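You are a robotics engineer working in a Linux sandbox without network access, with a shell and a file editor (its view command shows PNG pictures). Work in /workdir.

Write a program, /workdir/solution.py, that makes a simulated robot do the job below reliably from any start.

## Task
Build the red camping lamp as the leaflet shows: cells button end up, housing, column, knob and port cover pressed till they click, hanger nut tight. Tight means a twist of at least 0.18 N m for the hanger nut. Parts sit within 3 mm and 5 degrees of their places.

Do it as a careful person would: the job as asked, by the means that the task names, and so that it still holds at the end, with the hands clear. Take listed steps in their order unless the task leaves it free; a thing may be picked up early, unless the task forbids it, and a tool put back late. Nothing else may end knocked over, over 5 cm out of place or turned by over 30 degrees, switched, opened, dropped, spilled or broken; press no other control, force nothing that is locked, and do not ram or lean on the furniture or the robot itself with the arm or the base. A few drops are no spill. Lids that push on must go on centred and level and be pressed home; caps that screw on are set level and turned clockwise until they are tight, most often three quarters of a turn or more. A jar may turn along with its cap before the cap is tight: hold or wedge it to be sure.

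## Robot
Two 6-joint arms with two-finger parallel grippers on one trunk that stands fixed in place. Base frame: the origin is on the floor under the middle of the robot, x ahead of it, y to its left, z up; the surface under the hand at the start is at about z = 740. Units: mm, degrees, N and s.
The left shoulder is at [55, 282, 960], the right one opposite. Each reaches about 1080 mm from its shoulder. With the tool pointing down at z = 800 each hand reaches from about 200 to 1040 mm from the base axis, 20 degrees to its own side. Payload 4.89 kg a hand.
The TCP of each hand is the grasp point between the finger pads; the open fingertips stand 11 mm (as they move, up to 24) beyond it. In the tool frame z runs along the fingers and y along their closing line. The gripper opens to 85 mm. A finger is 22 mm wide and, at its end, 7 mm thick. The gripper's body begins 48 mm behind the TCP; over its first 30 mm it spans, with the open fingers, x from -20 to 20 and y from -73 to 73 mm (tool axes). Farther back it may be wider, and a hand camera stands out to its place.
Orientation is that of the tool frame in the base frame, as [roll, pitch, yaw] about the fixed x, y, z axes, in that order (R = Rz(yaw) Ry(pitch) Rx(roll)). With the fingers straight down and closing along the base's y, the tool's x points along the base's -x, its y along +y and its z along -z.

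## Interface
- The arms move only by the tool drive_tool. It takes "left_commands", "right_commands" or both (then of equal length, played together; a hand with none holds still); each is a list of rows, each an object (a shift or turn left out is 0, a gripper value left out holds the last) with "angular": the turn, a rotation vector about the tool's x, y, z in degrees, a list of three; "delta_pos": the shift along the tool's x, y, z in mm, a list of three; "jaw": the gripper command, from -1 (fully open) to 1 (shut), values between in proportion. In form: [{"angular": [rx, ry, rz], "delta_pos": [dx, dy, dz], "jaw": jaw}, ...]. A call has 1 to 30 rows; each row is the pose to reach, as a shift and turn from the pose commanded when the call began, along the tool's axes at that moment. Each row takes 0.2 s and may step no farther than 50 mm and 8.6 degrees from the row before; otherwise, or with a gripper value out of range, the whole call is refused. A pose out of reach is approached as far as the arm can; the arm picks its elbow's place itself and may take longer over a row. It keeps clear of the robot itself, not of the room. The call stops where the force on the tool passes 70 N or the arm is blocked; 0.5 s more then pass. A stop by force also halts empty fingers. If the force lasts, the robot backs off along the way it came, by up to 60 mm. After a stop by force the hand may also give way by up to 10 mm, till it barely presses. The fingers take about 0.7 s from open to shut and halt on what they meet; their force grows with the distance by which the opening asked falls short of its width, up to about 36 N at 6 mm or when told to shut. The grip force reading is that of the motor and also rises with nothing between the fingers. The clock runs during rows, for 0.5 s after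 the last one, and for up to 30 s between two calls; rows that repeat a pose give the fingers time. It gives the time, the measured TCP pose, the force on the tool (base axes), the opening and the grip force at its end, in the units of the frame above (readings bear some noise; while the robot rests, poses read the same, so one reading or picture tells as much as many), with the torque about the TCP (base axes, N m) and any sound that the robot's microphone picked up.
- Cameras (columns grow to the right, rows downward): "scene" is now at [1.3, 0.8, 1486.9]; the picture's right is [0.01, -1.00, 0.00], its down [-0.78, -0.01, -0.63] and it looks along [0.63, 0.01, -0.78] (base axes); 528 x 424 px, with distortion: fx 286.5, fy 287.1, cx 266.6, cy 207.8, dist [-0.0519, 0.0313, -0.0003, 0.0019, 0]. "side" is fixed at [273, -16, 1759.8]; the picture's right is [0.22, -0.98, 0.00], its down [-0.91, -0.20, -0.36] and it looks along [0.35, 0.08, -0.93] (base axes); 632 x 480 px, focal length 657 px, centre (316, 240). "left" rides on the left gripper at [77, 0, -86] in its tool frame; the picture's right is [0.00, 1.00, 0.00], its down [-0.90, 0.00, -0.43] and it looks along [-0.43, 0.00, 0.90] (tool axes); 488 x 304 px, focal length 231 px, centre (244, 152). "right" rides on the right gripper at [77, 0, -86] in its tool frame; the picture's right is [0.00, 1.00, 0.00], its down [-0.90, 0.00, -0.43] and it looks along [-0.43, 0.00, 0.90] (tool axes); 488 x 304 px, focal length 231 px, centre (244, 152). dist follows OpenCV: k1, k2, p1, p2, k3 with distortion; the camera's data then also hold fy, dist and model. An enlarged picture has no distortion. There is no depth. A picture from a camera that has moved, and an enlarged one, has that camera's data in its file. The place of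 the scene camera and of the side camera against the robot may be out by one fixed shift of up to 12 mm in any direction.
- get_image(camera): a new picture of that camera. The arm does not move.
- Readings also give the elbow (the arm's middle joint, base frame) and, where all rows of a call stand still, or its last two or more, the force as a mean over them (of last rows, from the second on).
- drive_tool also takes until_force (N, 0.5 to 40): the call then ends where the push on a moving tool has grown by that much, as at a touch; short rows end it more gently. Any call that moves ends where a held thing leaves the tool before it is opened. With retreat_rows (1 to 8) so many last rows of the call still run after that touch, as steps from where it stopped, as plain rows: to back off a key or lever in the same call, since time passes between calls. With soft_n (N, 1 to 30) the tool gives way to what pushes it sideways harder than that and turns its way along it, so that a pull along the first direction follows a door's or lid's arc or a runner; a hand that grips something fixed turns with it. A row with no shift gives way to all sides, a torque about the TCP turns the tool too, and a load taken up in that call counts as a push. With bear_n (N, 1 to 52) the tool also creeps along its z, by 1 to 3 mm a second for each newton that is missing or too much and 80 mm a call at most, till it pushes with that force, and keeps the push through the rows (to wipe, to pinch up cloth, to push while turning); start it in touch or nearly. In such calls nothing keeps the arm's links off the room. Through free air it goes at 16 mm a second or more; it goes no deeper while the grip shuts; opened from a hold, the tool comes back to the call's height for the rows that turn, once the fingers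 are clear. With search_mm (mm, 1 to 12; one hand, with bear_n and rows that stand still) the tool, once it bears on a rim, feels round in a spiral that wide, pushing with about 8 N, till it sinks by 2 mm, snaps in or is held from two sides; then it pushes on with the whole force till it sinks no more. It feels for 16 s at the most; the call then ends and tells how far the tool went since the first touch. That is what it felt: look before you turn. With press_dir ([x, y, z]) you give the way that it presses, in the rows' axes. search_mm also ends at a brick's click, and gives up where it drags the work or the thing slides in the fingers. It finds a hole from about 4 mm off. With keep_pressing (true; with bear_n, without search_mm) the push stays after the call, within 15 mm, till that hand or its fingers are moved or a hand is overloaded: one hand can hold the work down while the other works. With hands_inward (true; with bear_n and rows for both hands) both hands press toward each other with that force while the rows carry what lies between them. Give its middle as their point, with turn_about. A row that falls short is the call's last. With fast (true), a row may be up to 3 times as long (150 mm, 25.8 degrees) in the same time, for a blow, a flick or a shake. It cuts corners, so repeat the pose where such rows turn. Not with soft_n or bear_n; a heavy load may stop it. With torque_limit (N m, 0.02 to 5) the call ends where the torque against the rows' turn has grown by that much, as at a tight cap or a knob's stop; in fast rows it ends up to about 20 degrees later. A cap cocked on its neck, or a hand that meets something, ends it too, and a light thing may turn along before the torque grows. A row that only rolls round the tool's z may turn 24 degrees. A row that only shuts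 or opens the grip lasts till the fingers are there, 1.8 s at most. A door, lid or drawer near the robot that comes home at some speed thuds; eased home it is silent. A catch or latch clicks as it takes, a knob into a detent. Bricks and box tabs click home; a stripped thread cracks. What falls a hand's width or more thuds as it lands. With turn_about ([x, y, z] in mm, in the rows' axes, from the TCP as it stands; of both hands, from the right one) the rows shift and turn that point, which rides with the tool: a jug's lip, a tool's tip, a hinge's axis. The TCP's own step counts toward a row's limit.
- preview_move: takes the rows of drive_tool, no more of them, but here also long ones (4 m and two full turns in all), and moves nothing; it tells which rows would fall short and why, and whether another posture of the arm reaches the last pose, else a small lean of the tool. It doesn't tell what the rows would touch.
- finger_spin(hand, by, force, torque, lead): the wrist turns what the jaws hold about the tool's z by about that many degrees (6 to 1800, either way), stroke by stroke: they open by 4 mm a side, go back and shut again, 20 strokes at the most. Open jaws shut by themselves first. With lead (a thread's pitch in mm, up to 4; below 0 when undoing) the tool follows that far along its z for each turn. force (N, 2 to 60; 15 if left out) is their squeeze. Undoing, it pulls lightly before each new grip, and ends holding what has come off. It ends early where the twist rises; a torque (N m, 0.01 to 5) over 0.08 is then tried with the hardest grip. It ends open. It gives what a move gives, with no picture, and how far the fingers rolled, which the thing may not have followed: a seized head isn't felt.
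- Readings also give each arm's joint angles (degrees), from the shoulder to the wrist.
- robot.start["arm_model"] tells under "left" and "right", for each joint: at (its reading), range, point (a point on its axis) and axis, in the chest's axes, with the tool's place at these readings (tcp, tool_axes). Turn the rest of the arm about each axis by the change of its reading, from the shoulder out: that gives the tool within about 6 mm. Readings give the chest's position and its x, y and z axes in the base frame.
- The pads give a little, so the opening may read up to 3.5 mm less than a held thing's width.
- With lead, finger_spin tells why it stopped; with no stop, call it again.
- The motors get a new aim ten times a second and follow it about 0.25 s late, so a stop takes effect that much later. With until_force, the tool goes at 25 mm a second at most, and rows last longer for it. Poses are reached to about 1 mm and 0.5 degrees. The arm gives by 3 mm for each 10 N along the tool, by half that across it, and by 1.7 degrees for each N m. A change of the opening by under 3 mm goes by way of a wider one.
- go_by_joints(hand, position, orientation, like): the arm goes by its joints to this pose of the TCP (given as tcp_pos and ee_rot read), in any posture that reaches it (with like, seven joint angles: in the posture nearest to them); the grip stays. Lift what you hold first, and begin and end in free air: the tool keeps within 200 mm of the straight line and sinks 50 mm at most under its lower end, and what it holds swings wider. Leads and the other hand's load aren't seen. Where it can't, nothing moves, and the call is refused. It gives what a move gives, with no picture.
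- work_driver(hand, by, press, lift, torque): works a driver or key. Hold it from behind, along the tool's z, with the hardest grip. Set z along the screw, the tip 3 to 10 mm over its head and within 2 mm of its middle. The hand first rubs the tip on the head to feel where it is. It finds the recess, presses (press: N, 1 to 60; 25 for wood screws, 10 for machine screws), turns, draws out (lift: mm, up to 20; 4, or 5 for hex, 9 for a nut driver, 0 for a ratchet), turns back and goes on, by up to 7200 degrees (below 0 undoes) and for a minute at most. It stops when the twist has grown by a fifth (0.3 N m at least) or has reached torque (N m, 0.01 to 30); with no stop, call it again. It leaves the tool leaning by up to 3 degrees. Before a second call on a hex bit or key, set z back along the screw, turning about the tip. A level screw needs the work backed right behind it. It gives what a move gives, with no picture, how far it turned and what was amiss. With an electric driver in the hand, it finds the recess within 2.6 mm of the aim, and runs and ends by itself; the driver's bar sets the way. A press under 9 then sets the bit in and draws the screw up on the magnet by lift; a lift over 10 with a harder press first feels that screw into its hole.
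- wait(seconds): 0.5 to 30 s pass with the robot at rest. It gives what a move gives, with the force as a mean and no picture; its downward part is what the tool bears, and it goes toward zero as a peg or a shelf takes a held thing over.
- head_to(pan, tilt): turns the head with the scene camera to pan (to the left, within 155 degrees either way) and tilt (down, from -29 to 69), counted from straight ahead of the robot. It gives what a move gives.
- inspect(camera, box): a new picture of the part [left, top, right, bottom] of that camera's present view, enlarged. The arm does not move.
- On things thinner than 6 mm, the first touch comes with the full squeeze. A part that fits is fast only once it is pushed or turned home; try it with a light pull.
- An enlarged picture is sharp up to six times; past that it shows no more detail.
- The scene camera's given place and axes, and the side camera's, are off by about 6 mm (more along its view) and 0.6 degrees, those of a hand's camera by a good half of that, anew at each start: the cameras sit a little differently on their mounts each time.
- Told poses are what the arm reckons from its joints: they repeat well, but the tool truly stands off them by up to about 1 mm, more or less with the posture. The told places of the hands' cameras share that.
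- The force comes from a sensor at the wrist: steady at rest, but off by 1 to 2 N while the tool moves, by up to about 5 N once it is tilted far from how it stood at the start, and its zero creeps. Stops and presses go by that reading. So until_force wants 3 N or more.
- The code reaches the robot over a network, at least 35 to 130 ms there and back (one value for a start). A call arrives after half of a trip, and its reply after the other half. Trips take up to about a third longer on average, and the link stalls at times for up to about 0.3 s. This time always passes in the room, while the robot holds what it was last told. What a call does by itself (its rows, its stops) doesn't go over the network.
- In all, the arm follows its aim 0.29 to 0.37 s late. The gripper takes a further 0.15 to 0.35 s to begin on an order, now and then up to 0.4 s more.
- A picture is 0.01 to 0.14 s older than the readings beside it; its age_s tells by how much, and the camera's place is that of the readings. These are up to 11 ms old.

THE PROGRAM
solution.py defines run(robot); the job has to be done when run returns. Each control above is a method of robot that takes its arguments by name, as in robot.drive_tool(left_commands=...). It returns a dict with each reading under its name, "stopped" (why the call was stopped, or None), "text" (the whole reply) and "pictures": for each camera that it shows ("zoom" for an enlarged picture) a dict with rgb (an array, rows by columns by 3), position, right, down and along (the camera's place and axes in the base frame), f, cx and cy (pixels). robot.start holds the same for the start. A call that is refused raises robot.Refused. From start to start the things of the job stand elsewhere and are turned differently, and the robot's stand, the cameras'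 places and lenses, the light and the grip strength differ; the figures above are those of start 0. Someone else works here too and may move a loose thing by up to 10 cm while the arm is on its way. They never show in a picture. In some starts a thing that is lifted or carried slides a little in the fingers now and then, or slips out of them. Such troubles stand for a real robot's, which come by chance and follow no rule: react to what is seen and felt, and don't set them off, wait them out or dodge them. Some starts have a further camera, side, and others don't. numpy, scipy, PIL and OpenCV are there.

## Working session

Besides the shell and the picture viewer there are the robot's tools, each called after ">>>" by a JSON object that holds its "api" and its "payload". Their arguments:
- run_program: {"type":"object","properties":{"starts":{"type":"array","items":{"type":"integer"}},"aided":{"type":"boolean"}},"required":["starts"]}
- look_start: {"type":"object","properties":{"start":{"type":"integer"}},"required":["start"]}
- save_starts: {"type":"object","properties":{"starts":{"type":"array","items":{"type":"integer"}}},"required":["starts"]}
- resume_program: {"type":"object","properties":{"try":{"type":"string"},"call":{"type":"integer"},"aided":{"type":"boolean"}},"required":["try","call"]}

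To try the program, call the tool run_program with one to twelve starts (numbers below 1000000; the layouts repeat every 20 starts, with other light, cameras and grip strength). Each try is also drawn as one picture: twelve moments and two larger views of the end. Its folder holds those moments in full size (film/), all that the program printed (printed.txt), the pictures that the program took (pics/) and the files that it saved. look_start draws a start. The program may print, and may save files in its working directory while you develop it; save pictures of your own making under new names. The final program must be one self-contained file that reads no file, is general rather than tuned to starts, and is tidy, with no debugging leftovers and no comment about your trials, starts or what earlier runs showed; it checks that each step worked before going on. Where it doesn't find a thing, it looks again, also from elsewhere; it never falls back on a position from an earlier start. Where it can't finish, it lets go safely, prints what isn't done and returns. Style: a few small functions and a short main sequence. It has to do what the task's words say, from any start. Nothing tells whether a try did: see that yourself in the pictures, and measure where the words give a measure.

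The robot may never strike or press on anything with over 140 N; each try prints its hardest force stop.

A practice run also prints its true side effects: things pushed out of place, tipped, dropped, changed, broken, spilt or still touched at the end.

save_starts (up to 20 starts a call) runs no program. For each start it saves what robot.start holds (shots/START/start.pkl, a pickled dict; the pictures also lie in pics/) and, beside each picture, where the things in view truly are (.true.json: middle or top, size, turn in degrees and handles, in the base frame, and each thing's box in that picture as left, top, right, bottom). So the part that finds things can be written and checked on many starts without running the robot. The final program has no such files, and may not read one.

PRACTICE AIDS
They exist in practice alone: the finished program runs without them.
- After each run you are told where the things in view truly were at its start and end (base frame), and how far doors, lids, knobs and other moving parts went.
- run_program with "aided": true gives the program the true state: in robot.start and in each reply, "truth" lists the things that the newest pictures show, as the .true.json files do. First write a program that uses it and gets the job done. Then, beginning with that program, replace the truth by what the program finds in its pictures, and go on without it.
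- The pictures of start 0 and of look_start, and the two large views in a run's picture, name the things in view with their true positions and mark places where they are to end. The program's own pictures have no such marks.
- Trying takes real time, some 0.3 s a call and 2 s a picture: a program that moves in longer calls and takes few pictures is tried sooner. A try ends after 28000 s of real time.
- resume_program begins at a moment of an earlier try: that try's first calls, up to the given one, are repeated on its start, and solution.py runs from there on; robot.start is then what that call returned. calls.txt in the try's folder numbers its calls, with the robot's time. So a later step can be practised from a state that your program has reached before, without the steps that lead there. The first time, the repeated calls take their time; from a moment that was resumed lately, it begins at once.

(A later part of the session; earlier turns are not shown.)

View /workdir/pics/a.png

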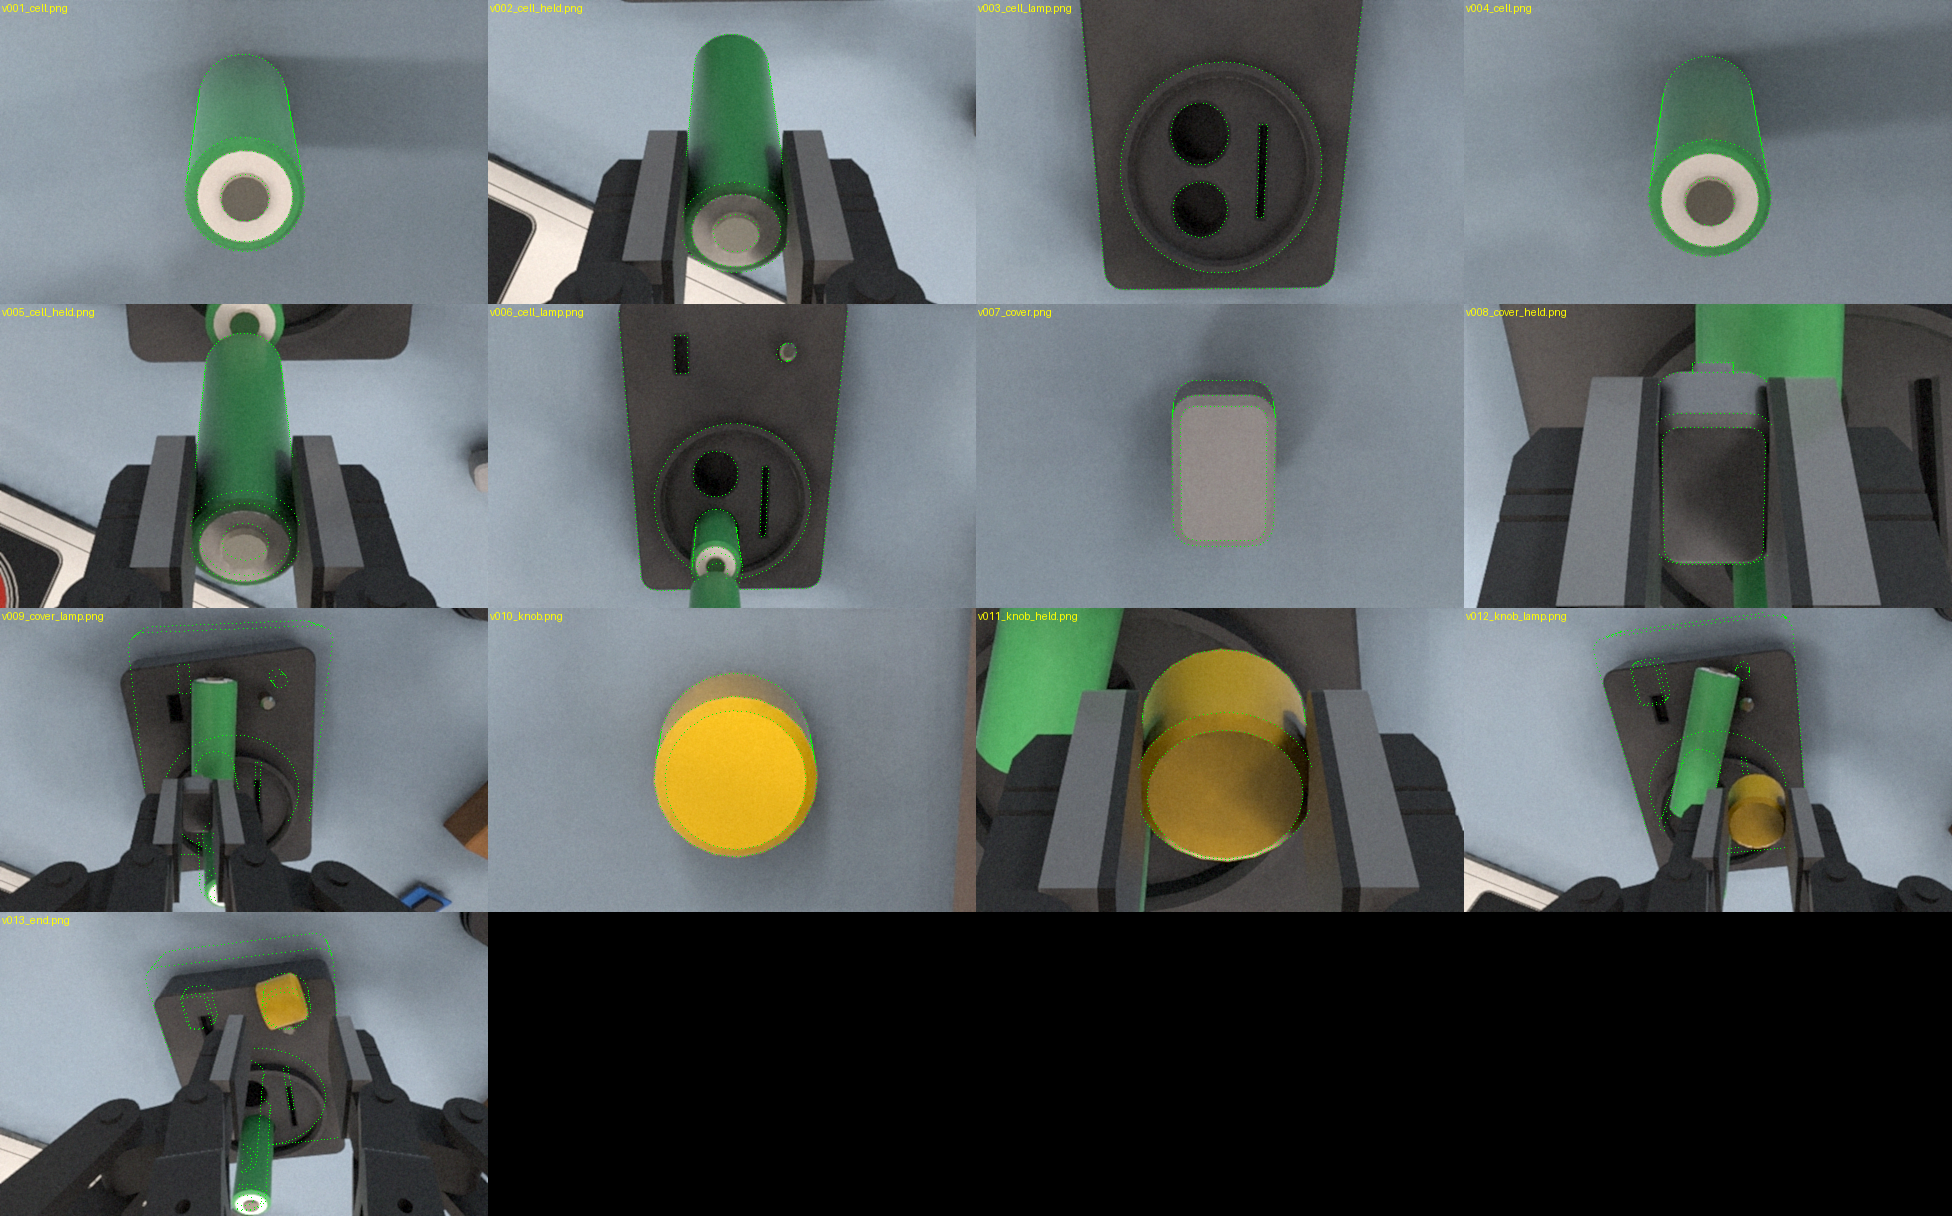

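```bash
cd /workdir && ls && cat src/a_geo.py src/b_parts.py
```

```text
dev
mont.py
pics
runs
shots
show.py
solution.py
src
start0
"""Builds the camping lamp. Lengths are in mm, angles in degrees, poses are 4 x 4 matrices."""
from dataclasses import dataclass
from itertools import product

import cv2
import numpy as np
from numpy.linalg import inv, norm
from scipy.spatial import ConvexHull
from scipy.spatial.transform import Rotation

TABLE = 740.0


class Failed(Exception):
    """A step did not work."""


# ---------------------------------------------------------------- poses and shapes

def pose(shift=(0, 0, 0), turn=(0, 0, 0)):
    matrix = np.eye(4)
    matrix[:3, :3] = Rotation.from_rotvec(turn, degrees=True).as_matrix()
    matrix[:3, 3] = shift
    return matrix


def level(shift, yaw=0.0):
    return pose(shift, (0, 0, yaw))


def raised(frame, by):
    return pose((0, 0, by)) @ frame


def apply(frame, points):
    return np.asarray(points, float) @ frame[:3, :3].T + frame[:3, 3]


def turn_of(frame):
    return Rotation.from_matrix(frame[:3, :3]).as_rotvec(degrees=True)


def wrapped(angle):
    return (angle + 180) % 360 - 180


def circle(radius, z, x=0.0, y=0.0, corners=40):
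    angles = np.arange(corners) * 2 * np.pi / corners
    return np.c_[x + radius * np.cos(angles), y + radius * np.sin(angles), np.full(corners, z)]


def oblong(width, depth, z, x=0.0, y=0.0, rounding=0.0):
    points = []
    for quarter, (sx, sy) in enumerate([(1, 1), (-1, 1), (-1, -1), (1, -1)]):
        for angle in (quarter + np.linspace(0, 1, 5 if rounding else 1)) * np.pi / 2:
            points.append([x + sx * (width / 2 - rounding) + rounding * np.cos(angle),
                           y + sy * (depth / 2 - rounding) + rounding * np.sin(angle), z])
    return np.array(points)


def cylinder(radius, bottom, top, top_radius=None, **place):
    return circle(radius, bottom, **place), circle(top_radius or radius, top, **place)


def block(width, depth, bottom, top, **place):
    return oblong(width, depth, bottom, **place), oblong(width, depth, top, **place)


def upright(outline):
    """Stands a level outline up in the x-z plane: y becomes z and z becomes -y."""
    return apply(pose(turn=(90, 0, 0)), outline)


class Shape:
    """Convex solids, each between two outlines, and further outlines that show on them."""

    def __init__(self, solids, marks=()):
        self.solids, self.marks = list(solids), list(marks)
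        self.corners = np.vstack([np.vstack(solid) for solid in self.solids])
        self.planes = [np.unique(ConvexHull(np.vstack(solid)).equations.round(4), axis=0)
                       for solid in self.solids]

    def joined(self, other, at):
        return Shape(self.solids + [[apply(at, line) for line in solid] for solid in other.solids],
                     self.marks + [apply(at, line) for line in other.marks])

    def distance(self, points):
        """How far each point lies outside the shape, at the least."""
        return np.min([(points @ p[:, :3].T + p[:, 3]).max(1) for p in self.planes], axis=0)

    def hides(self, points, eye, margin=-0.15):
        """Which points lie behind or inside the shape, seen from the eye."""
        hidden = np.zeros(len(points), bool)
        for planes in self.planes:
            rate = (eye - points) @ planes[:, :3].T + 1e-9
            meets = (margin - points @ planes[:, :3].T - planes[:, 3]) / rate
            enters, leaves = np.where(rate < 0, meets, 0), np.where(rate > 0, meets, 1)
            hidden |= enters.max(1).clip(0) < leaves.min(1)
        return hidden

    def edges(self, eye, step):
        """Points on the edges that the eye sees, and the edges' directions there."""
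        lines = [line for solid in self.solids for line in solid] + self.marks
        starts, ends = list(lines), [np.roll(line, -1, 0) for line in lines]
        for low, high in self.solids:
            facing = (np.cross(np.roll(low, -1, 0) - low, high - low) * (eye - low)).sum(1) > 0
            border = facing != np.roll(facing, 1)
            starts.append(low[border])
            ends.append(high[border])
        starts = np.vstack(starts)
        spans = np.vstack(ends) - starts
        lengths = norm(spans, axis=1)
        total = np.r_[0, lengths.cumsum()]
        along = np.arange(step / 2, total[-1], step)
        index = np.searchsorted(total, along) - 1
        ways = spans[index] / lengths[index, None]
        points = starts[index] + ways * (along - total[index])[:, None]
        seen = ~self.hides(points, eye)
        return points[seen], ways[seen]


# ---------------------------------------------------------------- the things on the table
# Each shape has its origin under its middle and z up, as it stands in the finished lamp.

AXIS = -18.0
BASE = Shape([block(120, 86, 2, 24, rounding=7), cylinder(2.9, 24, 34, x=40, y=-20, corners=16)],
             [circle(33.5, 31, AXIS), circle(9.65, 24, AXIS - 12.5, 7), circle(9.65, 24, AXIS + 12.5, 7),
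              oblong(30.7, 2.6, 24, AXIS, -14.4), oblong(12.7, 5.15, 24, 40, 20)])
CELL = Shape([cylinder(9.15, 0.5, 64.3)], [circle(7.3, 65), circle(3.7, 65.5)])
BOARD = Shape([block(30, 1.8, 0, 56), block(14, 9.8, 39, 53)],
              [upright(oblong(8, 10, 2.9, -7, 28)), upright(oblong(7, 6, 2.9, 6.5, 28))]
              + [upright(oblong(2.4, 7.4, 0.95, x, 4)) for x in np.arange(-11, 12, 4.4)])
COVER = Shape([block(11.8, 4.4, 0, 7.5), block(18, 12, 7.8, 16, rounding=2.6)],
              [oblong(16, 10, 17, rounding=1.6)])
KNOB = Shape([cylinder(10.35, 0, 14.6)], [circle(8.9, 16), circle(3.2, 0)])
HOUSING = Shape([cylinder(29, 0, 65)], [circle(27.6, 65), circle(25.9, 0)])
COLUMN = Shape([cylinder(5.9, 0, 9), cylinder(8.9, 9, 85), cylinder(2.9, 85, 104.5, corners=16)])
RING = Shape([cylinder(18, 0, 12)], [circle(9.75, 0), circle(9.75, 12)])
CONE = Shape([cylinder(21, 0, 8), cylinder(21, 8, 19, 12.5)], [circle(9.8, 0), circle(9.8, 19)])
DIFFUSER = Shape([cylinder(26, 0, 74)], [circle(23.4, 0), circle(23.4, 74)])
HOOD = Shape([cylinder(29, 0, 8), cylinder(29, 8, 12, 10)], [circle(4.6, 0), circle(3.7, 12)])
NUT = Shape([cylinder(14.05, 0, 12, corners=12), [upright(line) for line in cylinder(12, -3, 3, y=25.5)]],
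            [upright(circle(8, side, y=25.5)) for side in (-3, 3)])
```

```bash
cd /workdir && cat src/c_see.py src/d_hand.py src/x_dev.py dev/e1.py
```

```text
# ---------------------------------------------------------------- measuring in pictures

class View:
    """A picture, the pose of its camera, and the shapes (with poses) that stand in its way."""

    def __init__(self, picture, camera, blockers=()):
        self.camera, self.blockers = camera, list(blockers)
        self.rgb = picture["rgb"].astype(np.float32)
        self.smooth = cv2.GaussianBlur(self.rgb, (0, 0), 0.8)
        self.size = np.array(self.rgb.shape[1::-1])
        self.focal, self.centre = picture["f"], np.array([picture["cx"], picture["cy"]]) - 0.5

    def project(self, points, frame=np.eye(4)):
        local = apply(inv(self.camera) @ frame, points)
        return local[..., :2] / local[..., 2:].clip(1) * self.focal + self.centre

    def scale(self, point):
        """Pixels for each mm at this point."""
        return self.focal / apply(inv(self.camera), point)[2]

    def edges(self, shape, at):
        """The shape's edge points that show in the picture, their pixels and the normals there."""
        eye = self.camera[:3, 3]
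        step = 4 / self.scale(apply(at, shape.corners.mean(0)))
        points, ways = shape.edges(apply(inv(at), eye), step)
        pixels = self.project(points, at)
        seen = ((pixels > 4) & (pixels < self.size - 5)).all(1)
        for blocker, frame in self.blockers:
            seen &= ~blocker.hides(apply(inv(frame) @ at, points), apply(inv(frame), eye), 0.4)
        normals = (self.project(points + 0.1 * ways, at) - pixels)[:, ::-1] * [1, -1]
        normals /= norm(normals, axis=1, keepdims=True) + 1e-9
        return points[seen], pixels[seen], normals[seen]

    def find_edges(self, pixels, normals, reach):
        """How far along each normal the picture has an edge, and how strong that is."""
        offsets = np.arange(-reach - 2, reach + 2.1, 0.5)
        lines = pixels[:, None] + offsets[:, None] * normals[:, None]
        aside = (normals[:, ::-1] * [1.5, -1.5])[:, None]
        profile = sum(sampled(self.smooth, lines + side * aside) for side in (-1, 0, 1)) / 3
        slope = norm(profile[:, 4:] - profile[:, :-4], axis=2) / 2
        before, here, after, offsets = slope[:, :-2], slope[:, 1:-1], slope[:, 2:], offsets[3:-3]
        merit = ((here >= before) & (here > after)) * np.sqrt(here) * np.exp(-(offsets / reach) ** 2)
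        best = np.arange(len(pixels)), merit.argmax(1)
        bend = np.minimum(before - 2 * here + after, -1e-6)
        return (offsets + 0.25 * (before - after) / bend)[best], here[best] * (merit[best] > 0)


def sampled(image, pixels):
    return cv2.remap(image, pixels.astype(np.float32), None, cv2.INTER_LINEAR,
                     borderMode=cv2.BORDER_REPLICATE)


def varied(at, pivot, change):
    """The pose after a shift and turn along the pivot frame's axes."""
    return pivot @ pose(change[:3], change[3:]) @ inv(pivot) @ at


def coarse_fit(view, shape, at, pivot, changes, blur):
    """Of these changes of the pose, the one that lays the shape's edges best on the picture's."""
    points, _, normals = view.edges(shape, at)
    if len(points) < 10:
        return np.zeros(6)
    points, normals = (part[::len(part) // 200 + 1] for part in (points, normals))
    sigma = max(1.0, blur * view.scale(apply(at, points.mean(0))))
    image = cv2.GaussianBlur(view.rgb, (0, 0), sigma)
    pixels = np.array([view.project(points, varied(at, pivot, change)) for change in changes])
    slope = norm(sampled(image, pixels + sigma * normals) - sampled(image, pixels - sigma * normals), axis=2)
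    return np.array(changes[np.minimum(slope, 30).sum(1).argmax()], float)


def fit(view, shape, at, pivot, spread, change=None, reaches=(1.5, 1.0, 0.6, 0.4, 0.3)):
    """Lays the shape's edges on the picture's. The spread tells how far the pose may be off,
    along and about the pivot's axes. Gives the pose and the share of edges that were found."""
    spread = np.maximum(spread, 1e-3)
    change = np.zeros(6) if change is None else change.copy()
    for reach in reaches:
        now = varied(at, pivot, change)
        points, pixels, normals = view.edges(shape, now)
        if len(points) < 10:
            return at, 0.0
        scale = view.scale(apply(now, points.mean(0)))
        found, strength = view.find_edges(pixels, normals, max(2, round(reach * scale)))
        rates = np.array([((view.project(points, varied(at, pivot, change + 0.01 * axis)) - pixels)
                           * normals).sum(1) / 0.01 for axis in np.eye(6)]).T
        trust = np.clip((strength - 2) / 8, 0, 1) * min(1, 30 / len(points)) / (0.3 + 0.03 * scale) ** 2
        step = np.zeros(6)
        for _ in range(6):
            weights = trust / (1 + ((found - rates @ step) / max(0.6, reach * scale / 3)) ** 2)
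            prior = 1 / (spread ** 2 + ((change + step) / 3) ** 2)
            step = np.linalg.solve(rates.T @ (rates * weights[:, None]) + np.diag(prior),
                                   rates.T @ (found * weights) - prior * change)
        change += step
    close = np.abs(found - rates @ step) < max(1.0, 0.25 * scale)
    return varied(at, pivot, change), np.mean(close & (strength > 2.5))


def grid(**spans):
    """All changes of a pose within these (from, to, step) of x, y, z, rx, ry and rz."""
    axes = [spans.get(name, (0, 0, 1)) for name in ("x", "y", "z", "rx", "ry", "rz")]
    return list(product(*[np.arange(low, high + step / 2, step) for low, high, step in axes]))


# ---------------------------------------------------------------- the hands

DOWN = pose(turn=(0, 180, 0))
CAMERA = pose((77, 0, -86), (0, -25.57, 0)) @ pose(turn=(0, 0, 90))


def tip(opening):
    """How far the fingertips stand beyond the TCP."""
    return np.sqrt(57.5 ** 2 - (opening / 2 - 5.65) ** 2) - 33.65


def pads(opening):
    outline = np.vstack([oblong(22, 37.4, 0, rounding=5)[:10], oblong(22, 37.4, 0)[2:]])
    faces = [(-opening / 2 - 6.7, -opening / 2 - 0.1), (opening / 2 + 0.1, opening / 2 + 6.7)]
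    return Shape([[upright(outline + [0, tip(opening) - 18.7, face]) for face in pair] for pair in faces])


def fingers(opening):
    """The pads with what carries them."""
    backs = [block(15, 8, -50, tip(opening) - 5, y=side * (opening / 2 + 10)) for side in (-1, 1)]
    links = [block(36, 50, -60, tip(opening) - 38, y=side * (opening / 2 + 25)) for side in (-1, 1)]
    return Shape(pads(opening).solids + backs + links)


def top_down(place, yaw=0.0):
    return level(place, yaw) @ DOWN


def yaw_of(tool):
    return np.degrees(np.arctan2(-tool[0, 1], tool[1, 1]))


def axes_of(picture):
    frame = pose(picture["position"])
    frame[:3, :3] = Rotation.from_matrix(np.c_[picture["right"], picture["down"], picture["along"]]).as_matrix()
    return frame


def between(start, end, step):
    """Poses from after the start to the end, at most so many mm and 8 degrees apart."""
    change = inv(start) @ end
    shift, turn = change[:3, 3], turn_of(change)
    count = int(max(norm(shift) / step, norm(turn) / 8)) + 1
    return [start @ pose(shift * k / count, turn * k / count) for k in range(1, count + 1)]


class Hand:
    def __init__(self, robot, name):
        self.robot, self.name = robot, name
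        self.side = 1 if name == "left" else -1
        self.mount = CAMERA
        self.read(robot.start)

    def read(self, reply):
        self.reply = reply
        self.tool = pose(reply[self.name + "_tcp_pos"])
        self.tool[:3, :3] = Rotation.from_euler("xyz", reply[self.name + "_ee_rot"], degrees=True).as_matrix()
        self.opening = reply[self.name + "_opening"]
        self.force = np.array(reply[self.name + "_wrist_force"])
        return reply

    def drive(self, rows, **options):
        return self.read(self.robot.drive_tool(**{self.name + "_commands": rows}, **options))

    def move(self, *goals, step=40, opening=None, rest=0, **options):
        """Goes through these poses in straight lines. Tells why it was stopped, if it was."""
        path = [self.tool]
        for goal in goals:
            path += between(path[-1], goal, step)
        path = path[1:] + [path[-1]] * rest
        jaw = {} if opening is None else {"jaw": jaw_for(opening)}
        origin = self.tool
        for first in range(0, len(path), 21):
            changes = [inv(origin) @ goal for goal in path[first:first + 21]]
            rows = [{"delta_pos": list(c[:3, 3]), "angular": list(turn_of(c)), **jaw} for c in changes]
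            if self.drive(rows, **options)["stopped"]:
                return self.reply["stopped"]
            origin = origin @ changes[-1]
        return None

    def advance(self, by, step=10, **options):
        """Goes along the tool's z."""
        return self.move(self.tool @ pose((0, 0, by)), step=step, **options)

    def set_opening(self, opening):
        self.drive([{"jaw": jaw_for(opening)}])

    def look(self, points, margin=8.0, blockers=None):
        """A picture from the hand's camera, enlarged to these points and a margin round them."""
        local = apply(inv(self.tool @ self.mount), points)
        pixels = local[:, :2] / local[:, 2:].clip(20) * 231 + [244, 152]
        border = 231 * margin / local[:, 2].clip(20).min()
        low, high = (pixels.min(0) - border).clip(0, [448, 264]), (pixels.max(0) + border).clip(40, [488, 304])
        picture = self.robot.inspect(camera=self.name, box=[int(v) for v in (*low, *high)])["pictures"]["zoom"]
        self.tool[:3, :3] = axes_of(picture)[:3, :3] @ CAMERA[:3, :3].T
        blockers = [(fingers(self.opening), self.tool)] if blockers is None else blockers
        return View(picture, self.tool @ self.mount, blockers)

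    def calibrate(self):
        """Finds how the camera truly sits on the hand, from the open fingers in its picture."""
        shape = pads(self.opening)
        view = self.look(apply(self.tool, shape.corners), 7, [])
        span = (-7, 7, 1)
        change = coarse_fit(view, shape, self.tool, view.camera, grid(x=span, y=span, z=(-6, 6, 2)), 0.5)
        seen, share = fit(view, shape, self.tool, view.camera, (4, 4, 4, 0.3, 0.3, 0.3), change)
        if share < 0.5:
            raise Failed(f"the {self.name} camera doesn't see its fingers")
        self.mount = inv(seen) @ view.camera


def jaw_for(opening):
    return float(np.clip(1 - (opening + 0.3) / 42.6, -1, 1)) if opening else 1.0


# ---- development helpers
import json as _json, pickle as _pickle
_n=[0]
def draw(view, tag, *items):
    im=np.ascontiguousarray(((view.rgb/255)**.8*255).astype(np.uint8))
    for shape,at in items:
        for u in view.edges(shape,at)[1]:
            x,y=np.round(u).astype(int); im[y,x]=(0,255,0)
    _n[0]+=1
    cv2.imwrite(f'v{_n[0]:03d}_{tag}.png',im[...,::-1])
def fmt(T): return f'{T[:3,3].round(2)} {turn_of(T).round(1)}'
def heard(r):
    skip=('t:','left_','right_','chest','head pan','left joints','right joints')
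    return ' | '.join(l for l in r['text'].split('\n') if not l.startswith(skip))
def run(robot):
    truth=robot.start['truth']
    def true(name,k=0):
        t=[t for t in truth if t['name']==name][k]
        return level(t['centre'][:2]+[t['foot_top_z'][0]],t['yaw'])
    L,R=Hand(robot,'left'),Hand(robot,'right')
    for h in(L,R): h.calibrate(); print(fmt(inv(CAMERA)@h.mount))
    R.move(top_down((450,-430,1000)))
    S=dict(lamp=BASE,at=true('lamp base'))
    def pick(h,shape,at,width,grip,yaw,tag):
        top=shape.corners[:,2].max()
        g=top_down(at[:3,3]+[0,0,grip+tip(width)],yaw)
        hover=raised(g,max(top-grip+45,100-grip))@pose((-20,0,0))
        h.move(top_down([*h.tool[:2,3],max(h.tool[2,3],960)],yaw_of(h.tool)),top_down([*hover[:2,3],960],yaw),hover,opening=width+14,rest=1)
        v=h.look(apply(at,shape.corners)); piv=pose(at[:3,3])
        c=coarse_fit(v,shape,at,piv,grid(x=(-4,4,.7),y=(-4,4,.7)),.4)
        at2,share=fit(v,shape,at,piv,(3,3,.7,0,0,3),c); draw(v,tag,(shape,at2))
        print(tag,'seen',fmt(at2),round(share,2)); at=at2
        g=top_down(at[:3,3]+[0,0,grip+tip(width)],yaw)
        h.move(raised(g,top-grip+8)); h.move(g,step=10); h.set_opening(0)
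        hold=inv(h.tool)@at; print('  grip',h.opening,fmt(hold),h.force)
        h.move(top_down([*h.tool[:2,3],960],yaw))
        return hold
    def place(h,shape,hold,seat,lead,yaw,press,tag,free=True):
        def goal():
            target=S['at']@seat
            if free: target=level(target[:3,3],0)
            g=target@inv(hold)
            return level(target[:3,3],wrapped(yaw-yaw_of(g)))@pose(-target[:3,3])@g if free else g
        g=goal(); hover=raised(g,lead+35)@pose((-35,0,0))
        h.move(top_down([*hover[:2,3],max(960,hover[2,3])],yaw_of(hover)),hover,rest=1)
        v=h.look(apply(h.tool@hold,shape.corners),5); piv=h.tool@pose((0,0,tip(h.opening)-5))
        a,share=fit(v,shape,h.tool@hold,piv,(.3,.3,.5,.3,.5,.5)); draw(v,tag+'_held',(shape,a)); print('  held',fmt(inv(hold)@inv(h.tool)@a),round(share,2))
        hold=inv(h.tool)@a
        v=h.look(apply(S['at'],S['lamp'].corners),5); v.blockers.append((shape,h.tool@hold)); piv=pose(S['at'][:3,3])
        c=coarse_fit(v,S['lamp'],S['at'],piv,grid(x=(-4,4,.7),y=(-4,4,.7),rz=(-2,2,1)),.4)
        S['at'],share=fit(v,S['lamp'],S['at'],piv,(3,3,1,0,0,3),c); draw(v,tag+'_lamp',(S['lamp'],S['at'])); print('  lamp',fmt(S['at']),round(share,2))
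        g=goal()
        for up in(10,6,3):
            h.move(raised(g,lead+up),step=20); print('  err',(h.tool-raised(g,lead+up))[:3,3].round(2))
        def rep(w): print('  ',w,'foot',(inv(S['at'])@h.tool@hold)[:3,3].round(2),'F',h.force,h.reply[h.name+'_moment'],h.opening,'t',h.reply['t'],heard(h.reply))
        h.advance(lead+3+8,step=3,until_force=4); rep('down')
        for f in press: h.drive([{}]*6,bear_n=f); rep(f'press {f}')
        z=(inv(S['at'])@h.tool@hold)[2,3]
        h.set_opening(h.opening+9); rep('open')
        h.advance(-(shape.corners[:,2].max()+10),step=15)
        S['lamp']=S['lamp'].joined(shape,seat)
    by=-152+180
    hold=pick(L,CELL,true('green cell',0),18,48,0,'cell'); place(L,CELL,hold,pose((AXIS-12.5,7,10)),14,by,[10],'cell')
    hold=pick(L,CELL,true('green cell',1),18,48,0,'cell'); place(L,CELL,hold,pose((AXIS+12.5,7,10)),14,by,[10],'cell')
    hold=pick(L,COVER,true('port cover')@level((0,0,0),180),12,9.5,-49,'cover'); place(L,COVER,hold,level((40,20,17),180),7,by,[8,15,25,35],'cover',False)
    hold=pick(L,KNOB,true('yellow knob'),20.5,6,90,'knob'); place(L,KNOB,hold,pose((40,-20,25)),11,by,[8,15,25,35],'knob')
    v=L.look(apply(S['at'],S['lamp'].corners)); draw(v,'end',(S['lamp'],S['at']))
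```

```bash
cd /workdir && cat runs/007_start0/printed.txt && ls runs runs/007_start0 && cat runs/007_start0/calls.txt | head -80 && nproc && free -g
```

```text
[-1.2   4.7   2.38] [-0.   0.2  0.1]
[ 0.26 -0.38  2.32] [0.1 0.1 0.1]
cell seen [812.25 393.73 740.81] [ -0.    0.  -38.9] 0.95
  grip 18.3 [-0.35 -0.37 71.79] [  59.9 -169.7   -0. ] [0.3 0.  0. ]
  held [ 0.45  0.35 -0.28] [-0.1 -0.5  0. ] 0.85
  lamp [6.3887e+02 4.5000e-01 7.4159e+02] [  -0.    -0.  -151.6] 0.95
  err [ 0.2  -0.69  0.34]
  err [-0.3   0.51  0.24]
  err [ 0.3  -0.19  0.04]
   down foot [-30.54   7.33   5.04] F [-0.3  0.3 -0.1] [-0.03, -0.08, 0.02] 18.3 t 21.8 stopped in row 9 (left hand): the force on the tool changed by as much as was asked; the commanded pose now lies on the row's line, as far along as the tool got
   press 10 foot [-30.6    7.8    4.84] F [-0.2  1.  10. ] [0.02, -0.01, 0.01] 18.3 t 23.7 
   open foot [-30.6    7.8    4.94] F [0.  0.1 0.2] [-0.01, 0.01, 0.01] 28.0 t 25.4 
cell seen [711.15 276.76 740.86] [  0.    0.  140.9] 0.94
  grip 18.3 [-2.000e-01  4.000e-02  7.164e+01] [-169.6  -60.2   -0.3] [0.  0.5 0. ]
  held [1.06 0.48 0.48] [ 0.6 -1.2 -0. ] 0.67
  lamp [6.3900e+02 2.3000e-01 7.4171e+02] [  -0.     0.  -151.7] 0.81
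  err [-2.51 -0.92 -8.98]
  err [ 0.09  0.68 -0.08]
  err [-0.01 -0.72  0.12]
   down foot [-6.35  7.54  2.52] F [-2.6 -0.8  0.9] [-0.08, 0.03, 0.01] 18.1 t 44.8 
   press 10 foot [-6.26  8.5  -2.37] F [-4.4 -2.   8.5] [-0.05, 0.04, 0.02] 18.1 t 46.7 
   open foot [-6.    8.54 -2.28] F [0.2 0.6 0.6] [-0.07, 0.03, 0.0] 28.0 t 48.9 
cover seen [696.   125.09 740.4 ] [ -0.  -0. -49.] 0.99
  grip 12.0 [ 0.31 -0.14 32.8 ] [  -0.4 -179.9    0.5] [-0.2  0.5 -0.4]
  held [0.15 0.24 0.56] [-0.  -0.6 -0.1] 0.97
  lamp [641.23  -4.08 742.34] [  -0.    0. -150.] 0.24
  err [0.57 0.5  2.02]
  err [ 1.47 -1.9   5.62]
  err [ 0.77 -0.7   8.52]
   down foot [39.53 22.33 35.91] F [-0.7 -0.9  2.3] [0.02, 0.03, 0.01] 12.0 t 68.5 stopped in row 3 (left hand): the force on the tool changed by as much as was asked; the commanded pose now lies on the row's line, as far along as the tool got
   press 8 foot [39.21 23.48 35.71] F [-0.1 -1.6  7.3] [0.0, 0.02, -0.01] 12.0 t 70.4 
   press 15 foot [39.07 25.34 35.02] F [-0.1 -4.3 14.6] [0.01, -0.1, -0.04] 12.0 t 72.3 
   press 25 foot [38.87 25.89 34.72] F [-2.3 -6.2 24.3] [0.16, -0.15, -0.07] 12.0 t 74.2 
   press 35 foot [38.82 29.13 33.62] F [  1.1 -11.9  35.5] [0.08, -0.27, -0.12] 12.0 t 76.2 
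   open foot [39.05 29.28 34.12] F [-0.3 -0.3  0.3] [-0.01, -0.04, 0.0] 20.9 t 78.5 
knob seen [661.32 278.02 743.75] [ -0.    0.  147.1] 0.99
  grip 20.4 [ 0.18 -0.12 29.65] [ -86.1 -158.1   -0. ] [ 0.3  0.5 -0.1]
  held [-0.11  0.39 -0.88] [0.6 0.5 0. ] 0.99
  lamp [640.45  -6.86 741.93] [  -0.     0.  -144.9] 0.34
  err [-0.18  0.17 -0.26]
  err [ 0.02 -0.13  3.44]
  err [ 0.72 -1.63  5.94]
   down foot [ 39.55 -18.82  45.34] F [-1.2  0.5  2.6] [-0.07, -0.05, 0.0] 20.4 t 97.1 stopped in row 3 (left hand): the force on the tool changed by as much as was asked; the commanded pose now lies on the row's line, as far along as the tool got
   press 8 foot [ 39.41 -19.85  45.14] F [-1.4  0.4  6.6] [-0.03, -0.03, 0.0] 20.4 t 99.0 
   press 15 foot [ 39.49 -19.57  44.84] F [-1.7  1.2 14.2] [-0.13, -0.11, 0.0] 20.4 t 101.0 
   press 25 foot [ 39.84 -18.7   44.44] F [-3.4  1.4 24.8] [-0.18, -0.15, -0.02] 20.4 t 102.9 
   press 35 foot [ 39.73 -16.56  43.84] F [-5.   0.4 34.8] [-0.24, -0.21, -0.03] 20.4 t 104.8 
   open foot [ 39.15 -16.52  44.94] F [-0.6  0.2 -0.5] [-0.02, -0.08, 0.0] 29.5 t 107.1 
runs:
002_start0
003_start0
004_start0
005_start0
006_start20
006_start21
006_start22
006_start23
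006_start24
006_start25
006_start26
006_start27
006_start28
006_start29
007_start0

runs/007_start0:
calls.txt
film
film.png
pics
printed.txt
solution.py
v001_cell.png
v002_cell_held.png
v003_cell_lamp.png
v004_cell.png
v005_cell_held.png
v006_cell_lamp.png
v007_cover.png
v008_cover_held.png
v009_cover_lamp.png
v010_knob.png
v011_knob_held.png
v012_knob_lamp.png
v013_end.png
1 0.1 s inspect
2 0.2 s inspect
3 2.4 s drive_tool
4 6.5 s drive_tool
5 6.6 s inspect
6 7.8 s drive_tool
7 9.1 s drive_tool
8 10.7 s drive_tool
9 12.2 s drive_tool
10 15.7 s drive_tool
11 15.8 s inspect
12 15.9 s inspect
13 17.3 s drive_tool
14 18.2 s drive_tool
15 19.1 s drive_tool
16 21.8 s drive_tool
17 23.7 s drive_tool
18 25.4 s drive_tool
19 27.2 s drive_tool
20 30.5 s drive_tool
21 30.6 s inspect
22 31.8 s drive_tool
23 33.1 s drive_tool
24 34.4 s drive_tool
25 35.9 s drive_tool
26 38.9 s drive_tool
27 38.9 s inspect
28 39.0 s inspect
29 40.4 s drive_tool
30 41.4 s drive_tool
31 42.3 s drive_tool
32 44.8 s drive_tool
33 46.7 s drive_tool
34 48.9 s drive_tool
35 50.6 s drive_tool
36 54.6 s drive_tool
37 54.6 s inspect
38 55.8 s drive_tool
39 57.0 s drive_tool
40 58.5 s drive_tool
41 60.2 s drive_tool
42 63.9 s drive_tool
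43 64.0 s inspect
44 64.1 s inspect
45 65.5 s drive_tool
46 66.5 s drive_tool
47 67.4 s drive_tool
48 68.5 s drive_tool
49 70.4 s drive_tool
50 72.3 s drive_tool
51 74.2 s drive_tool
52 76.2 s drive_tool
53 78.5 s drive_tool
54 79.7 s drive_tool
55 83.8 s drive_tool
56 83.9 s inspect
57 85.0 s drive_tool
58 86.2 s drive_tool
59 87.7 s drive_tool
60 89.4 s drive_tool
61 92.6 s drive_tool
62 92.6 s inspect
63 92.7 s inspect
64 94.2 s drive_tool
65 95.1 s drive_tool
66 96.0 s drive_tool
67 97.1 s drive_tool
68 99.0 s drive_tool
69 101.0 s drive_tool
70 102.9 s drive_tool
71 104.8 s drive_tool
72 107.1 s drive_tool
73 108.3 s drive_tool
74 108.3 s inspect
2
               total        used        free      shared  buff/cache   available
Mem:               3           0           3           0           0           3
Swap:              0           0           0
```

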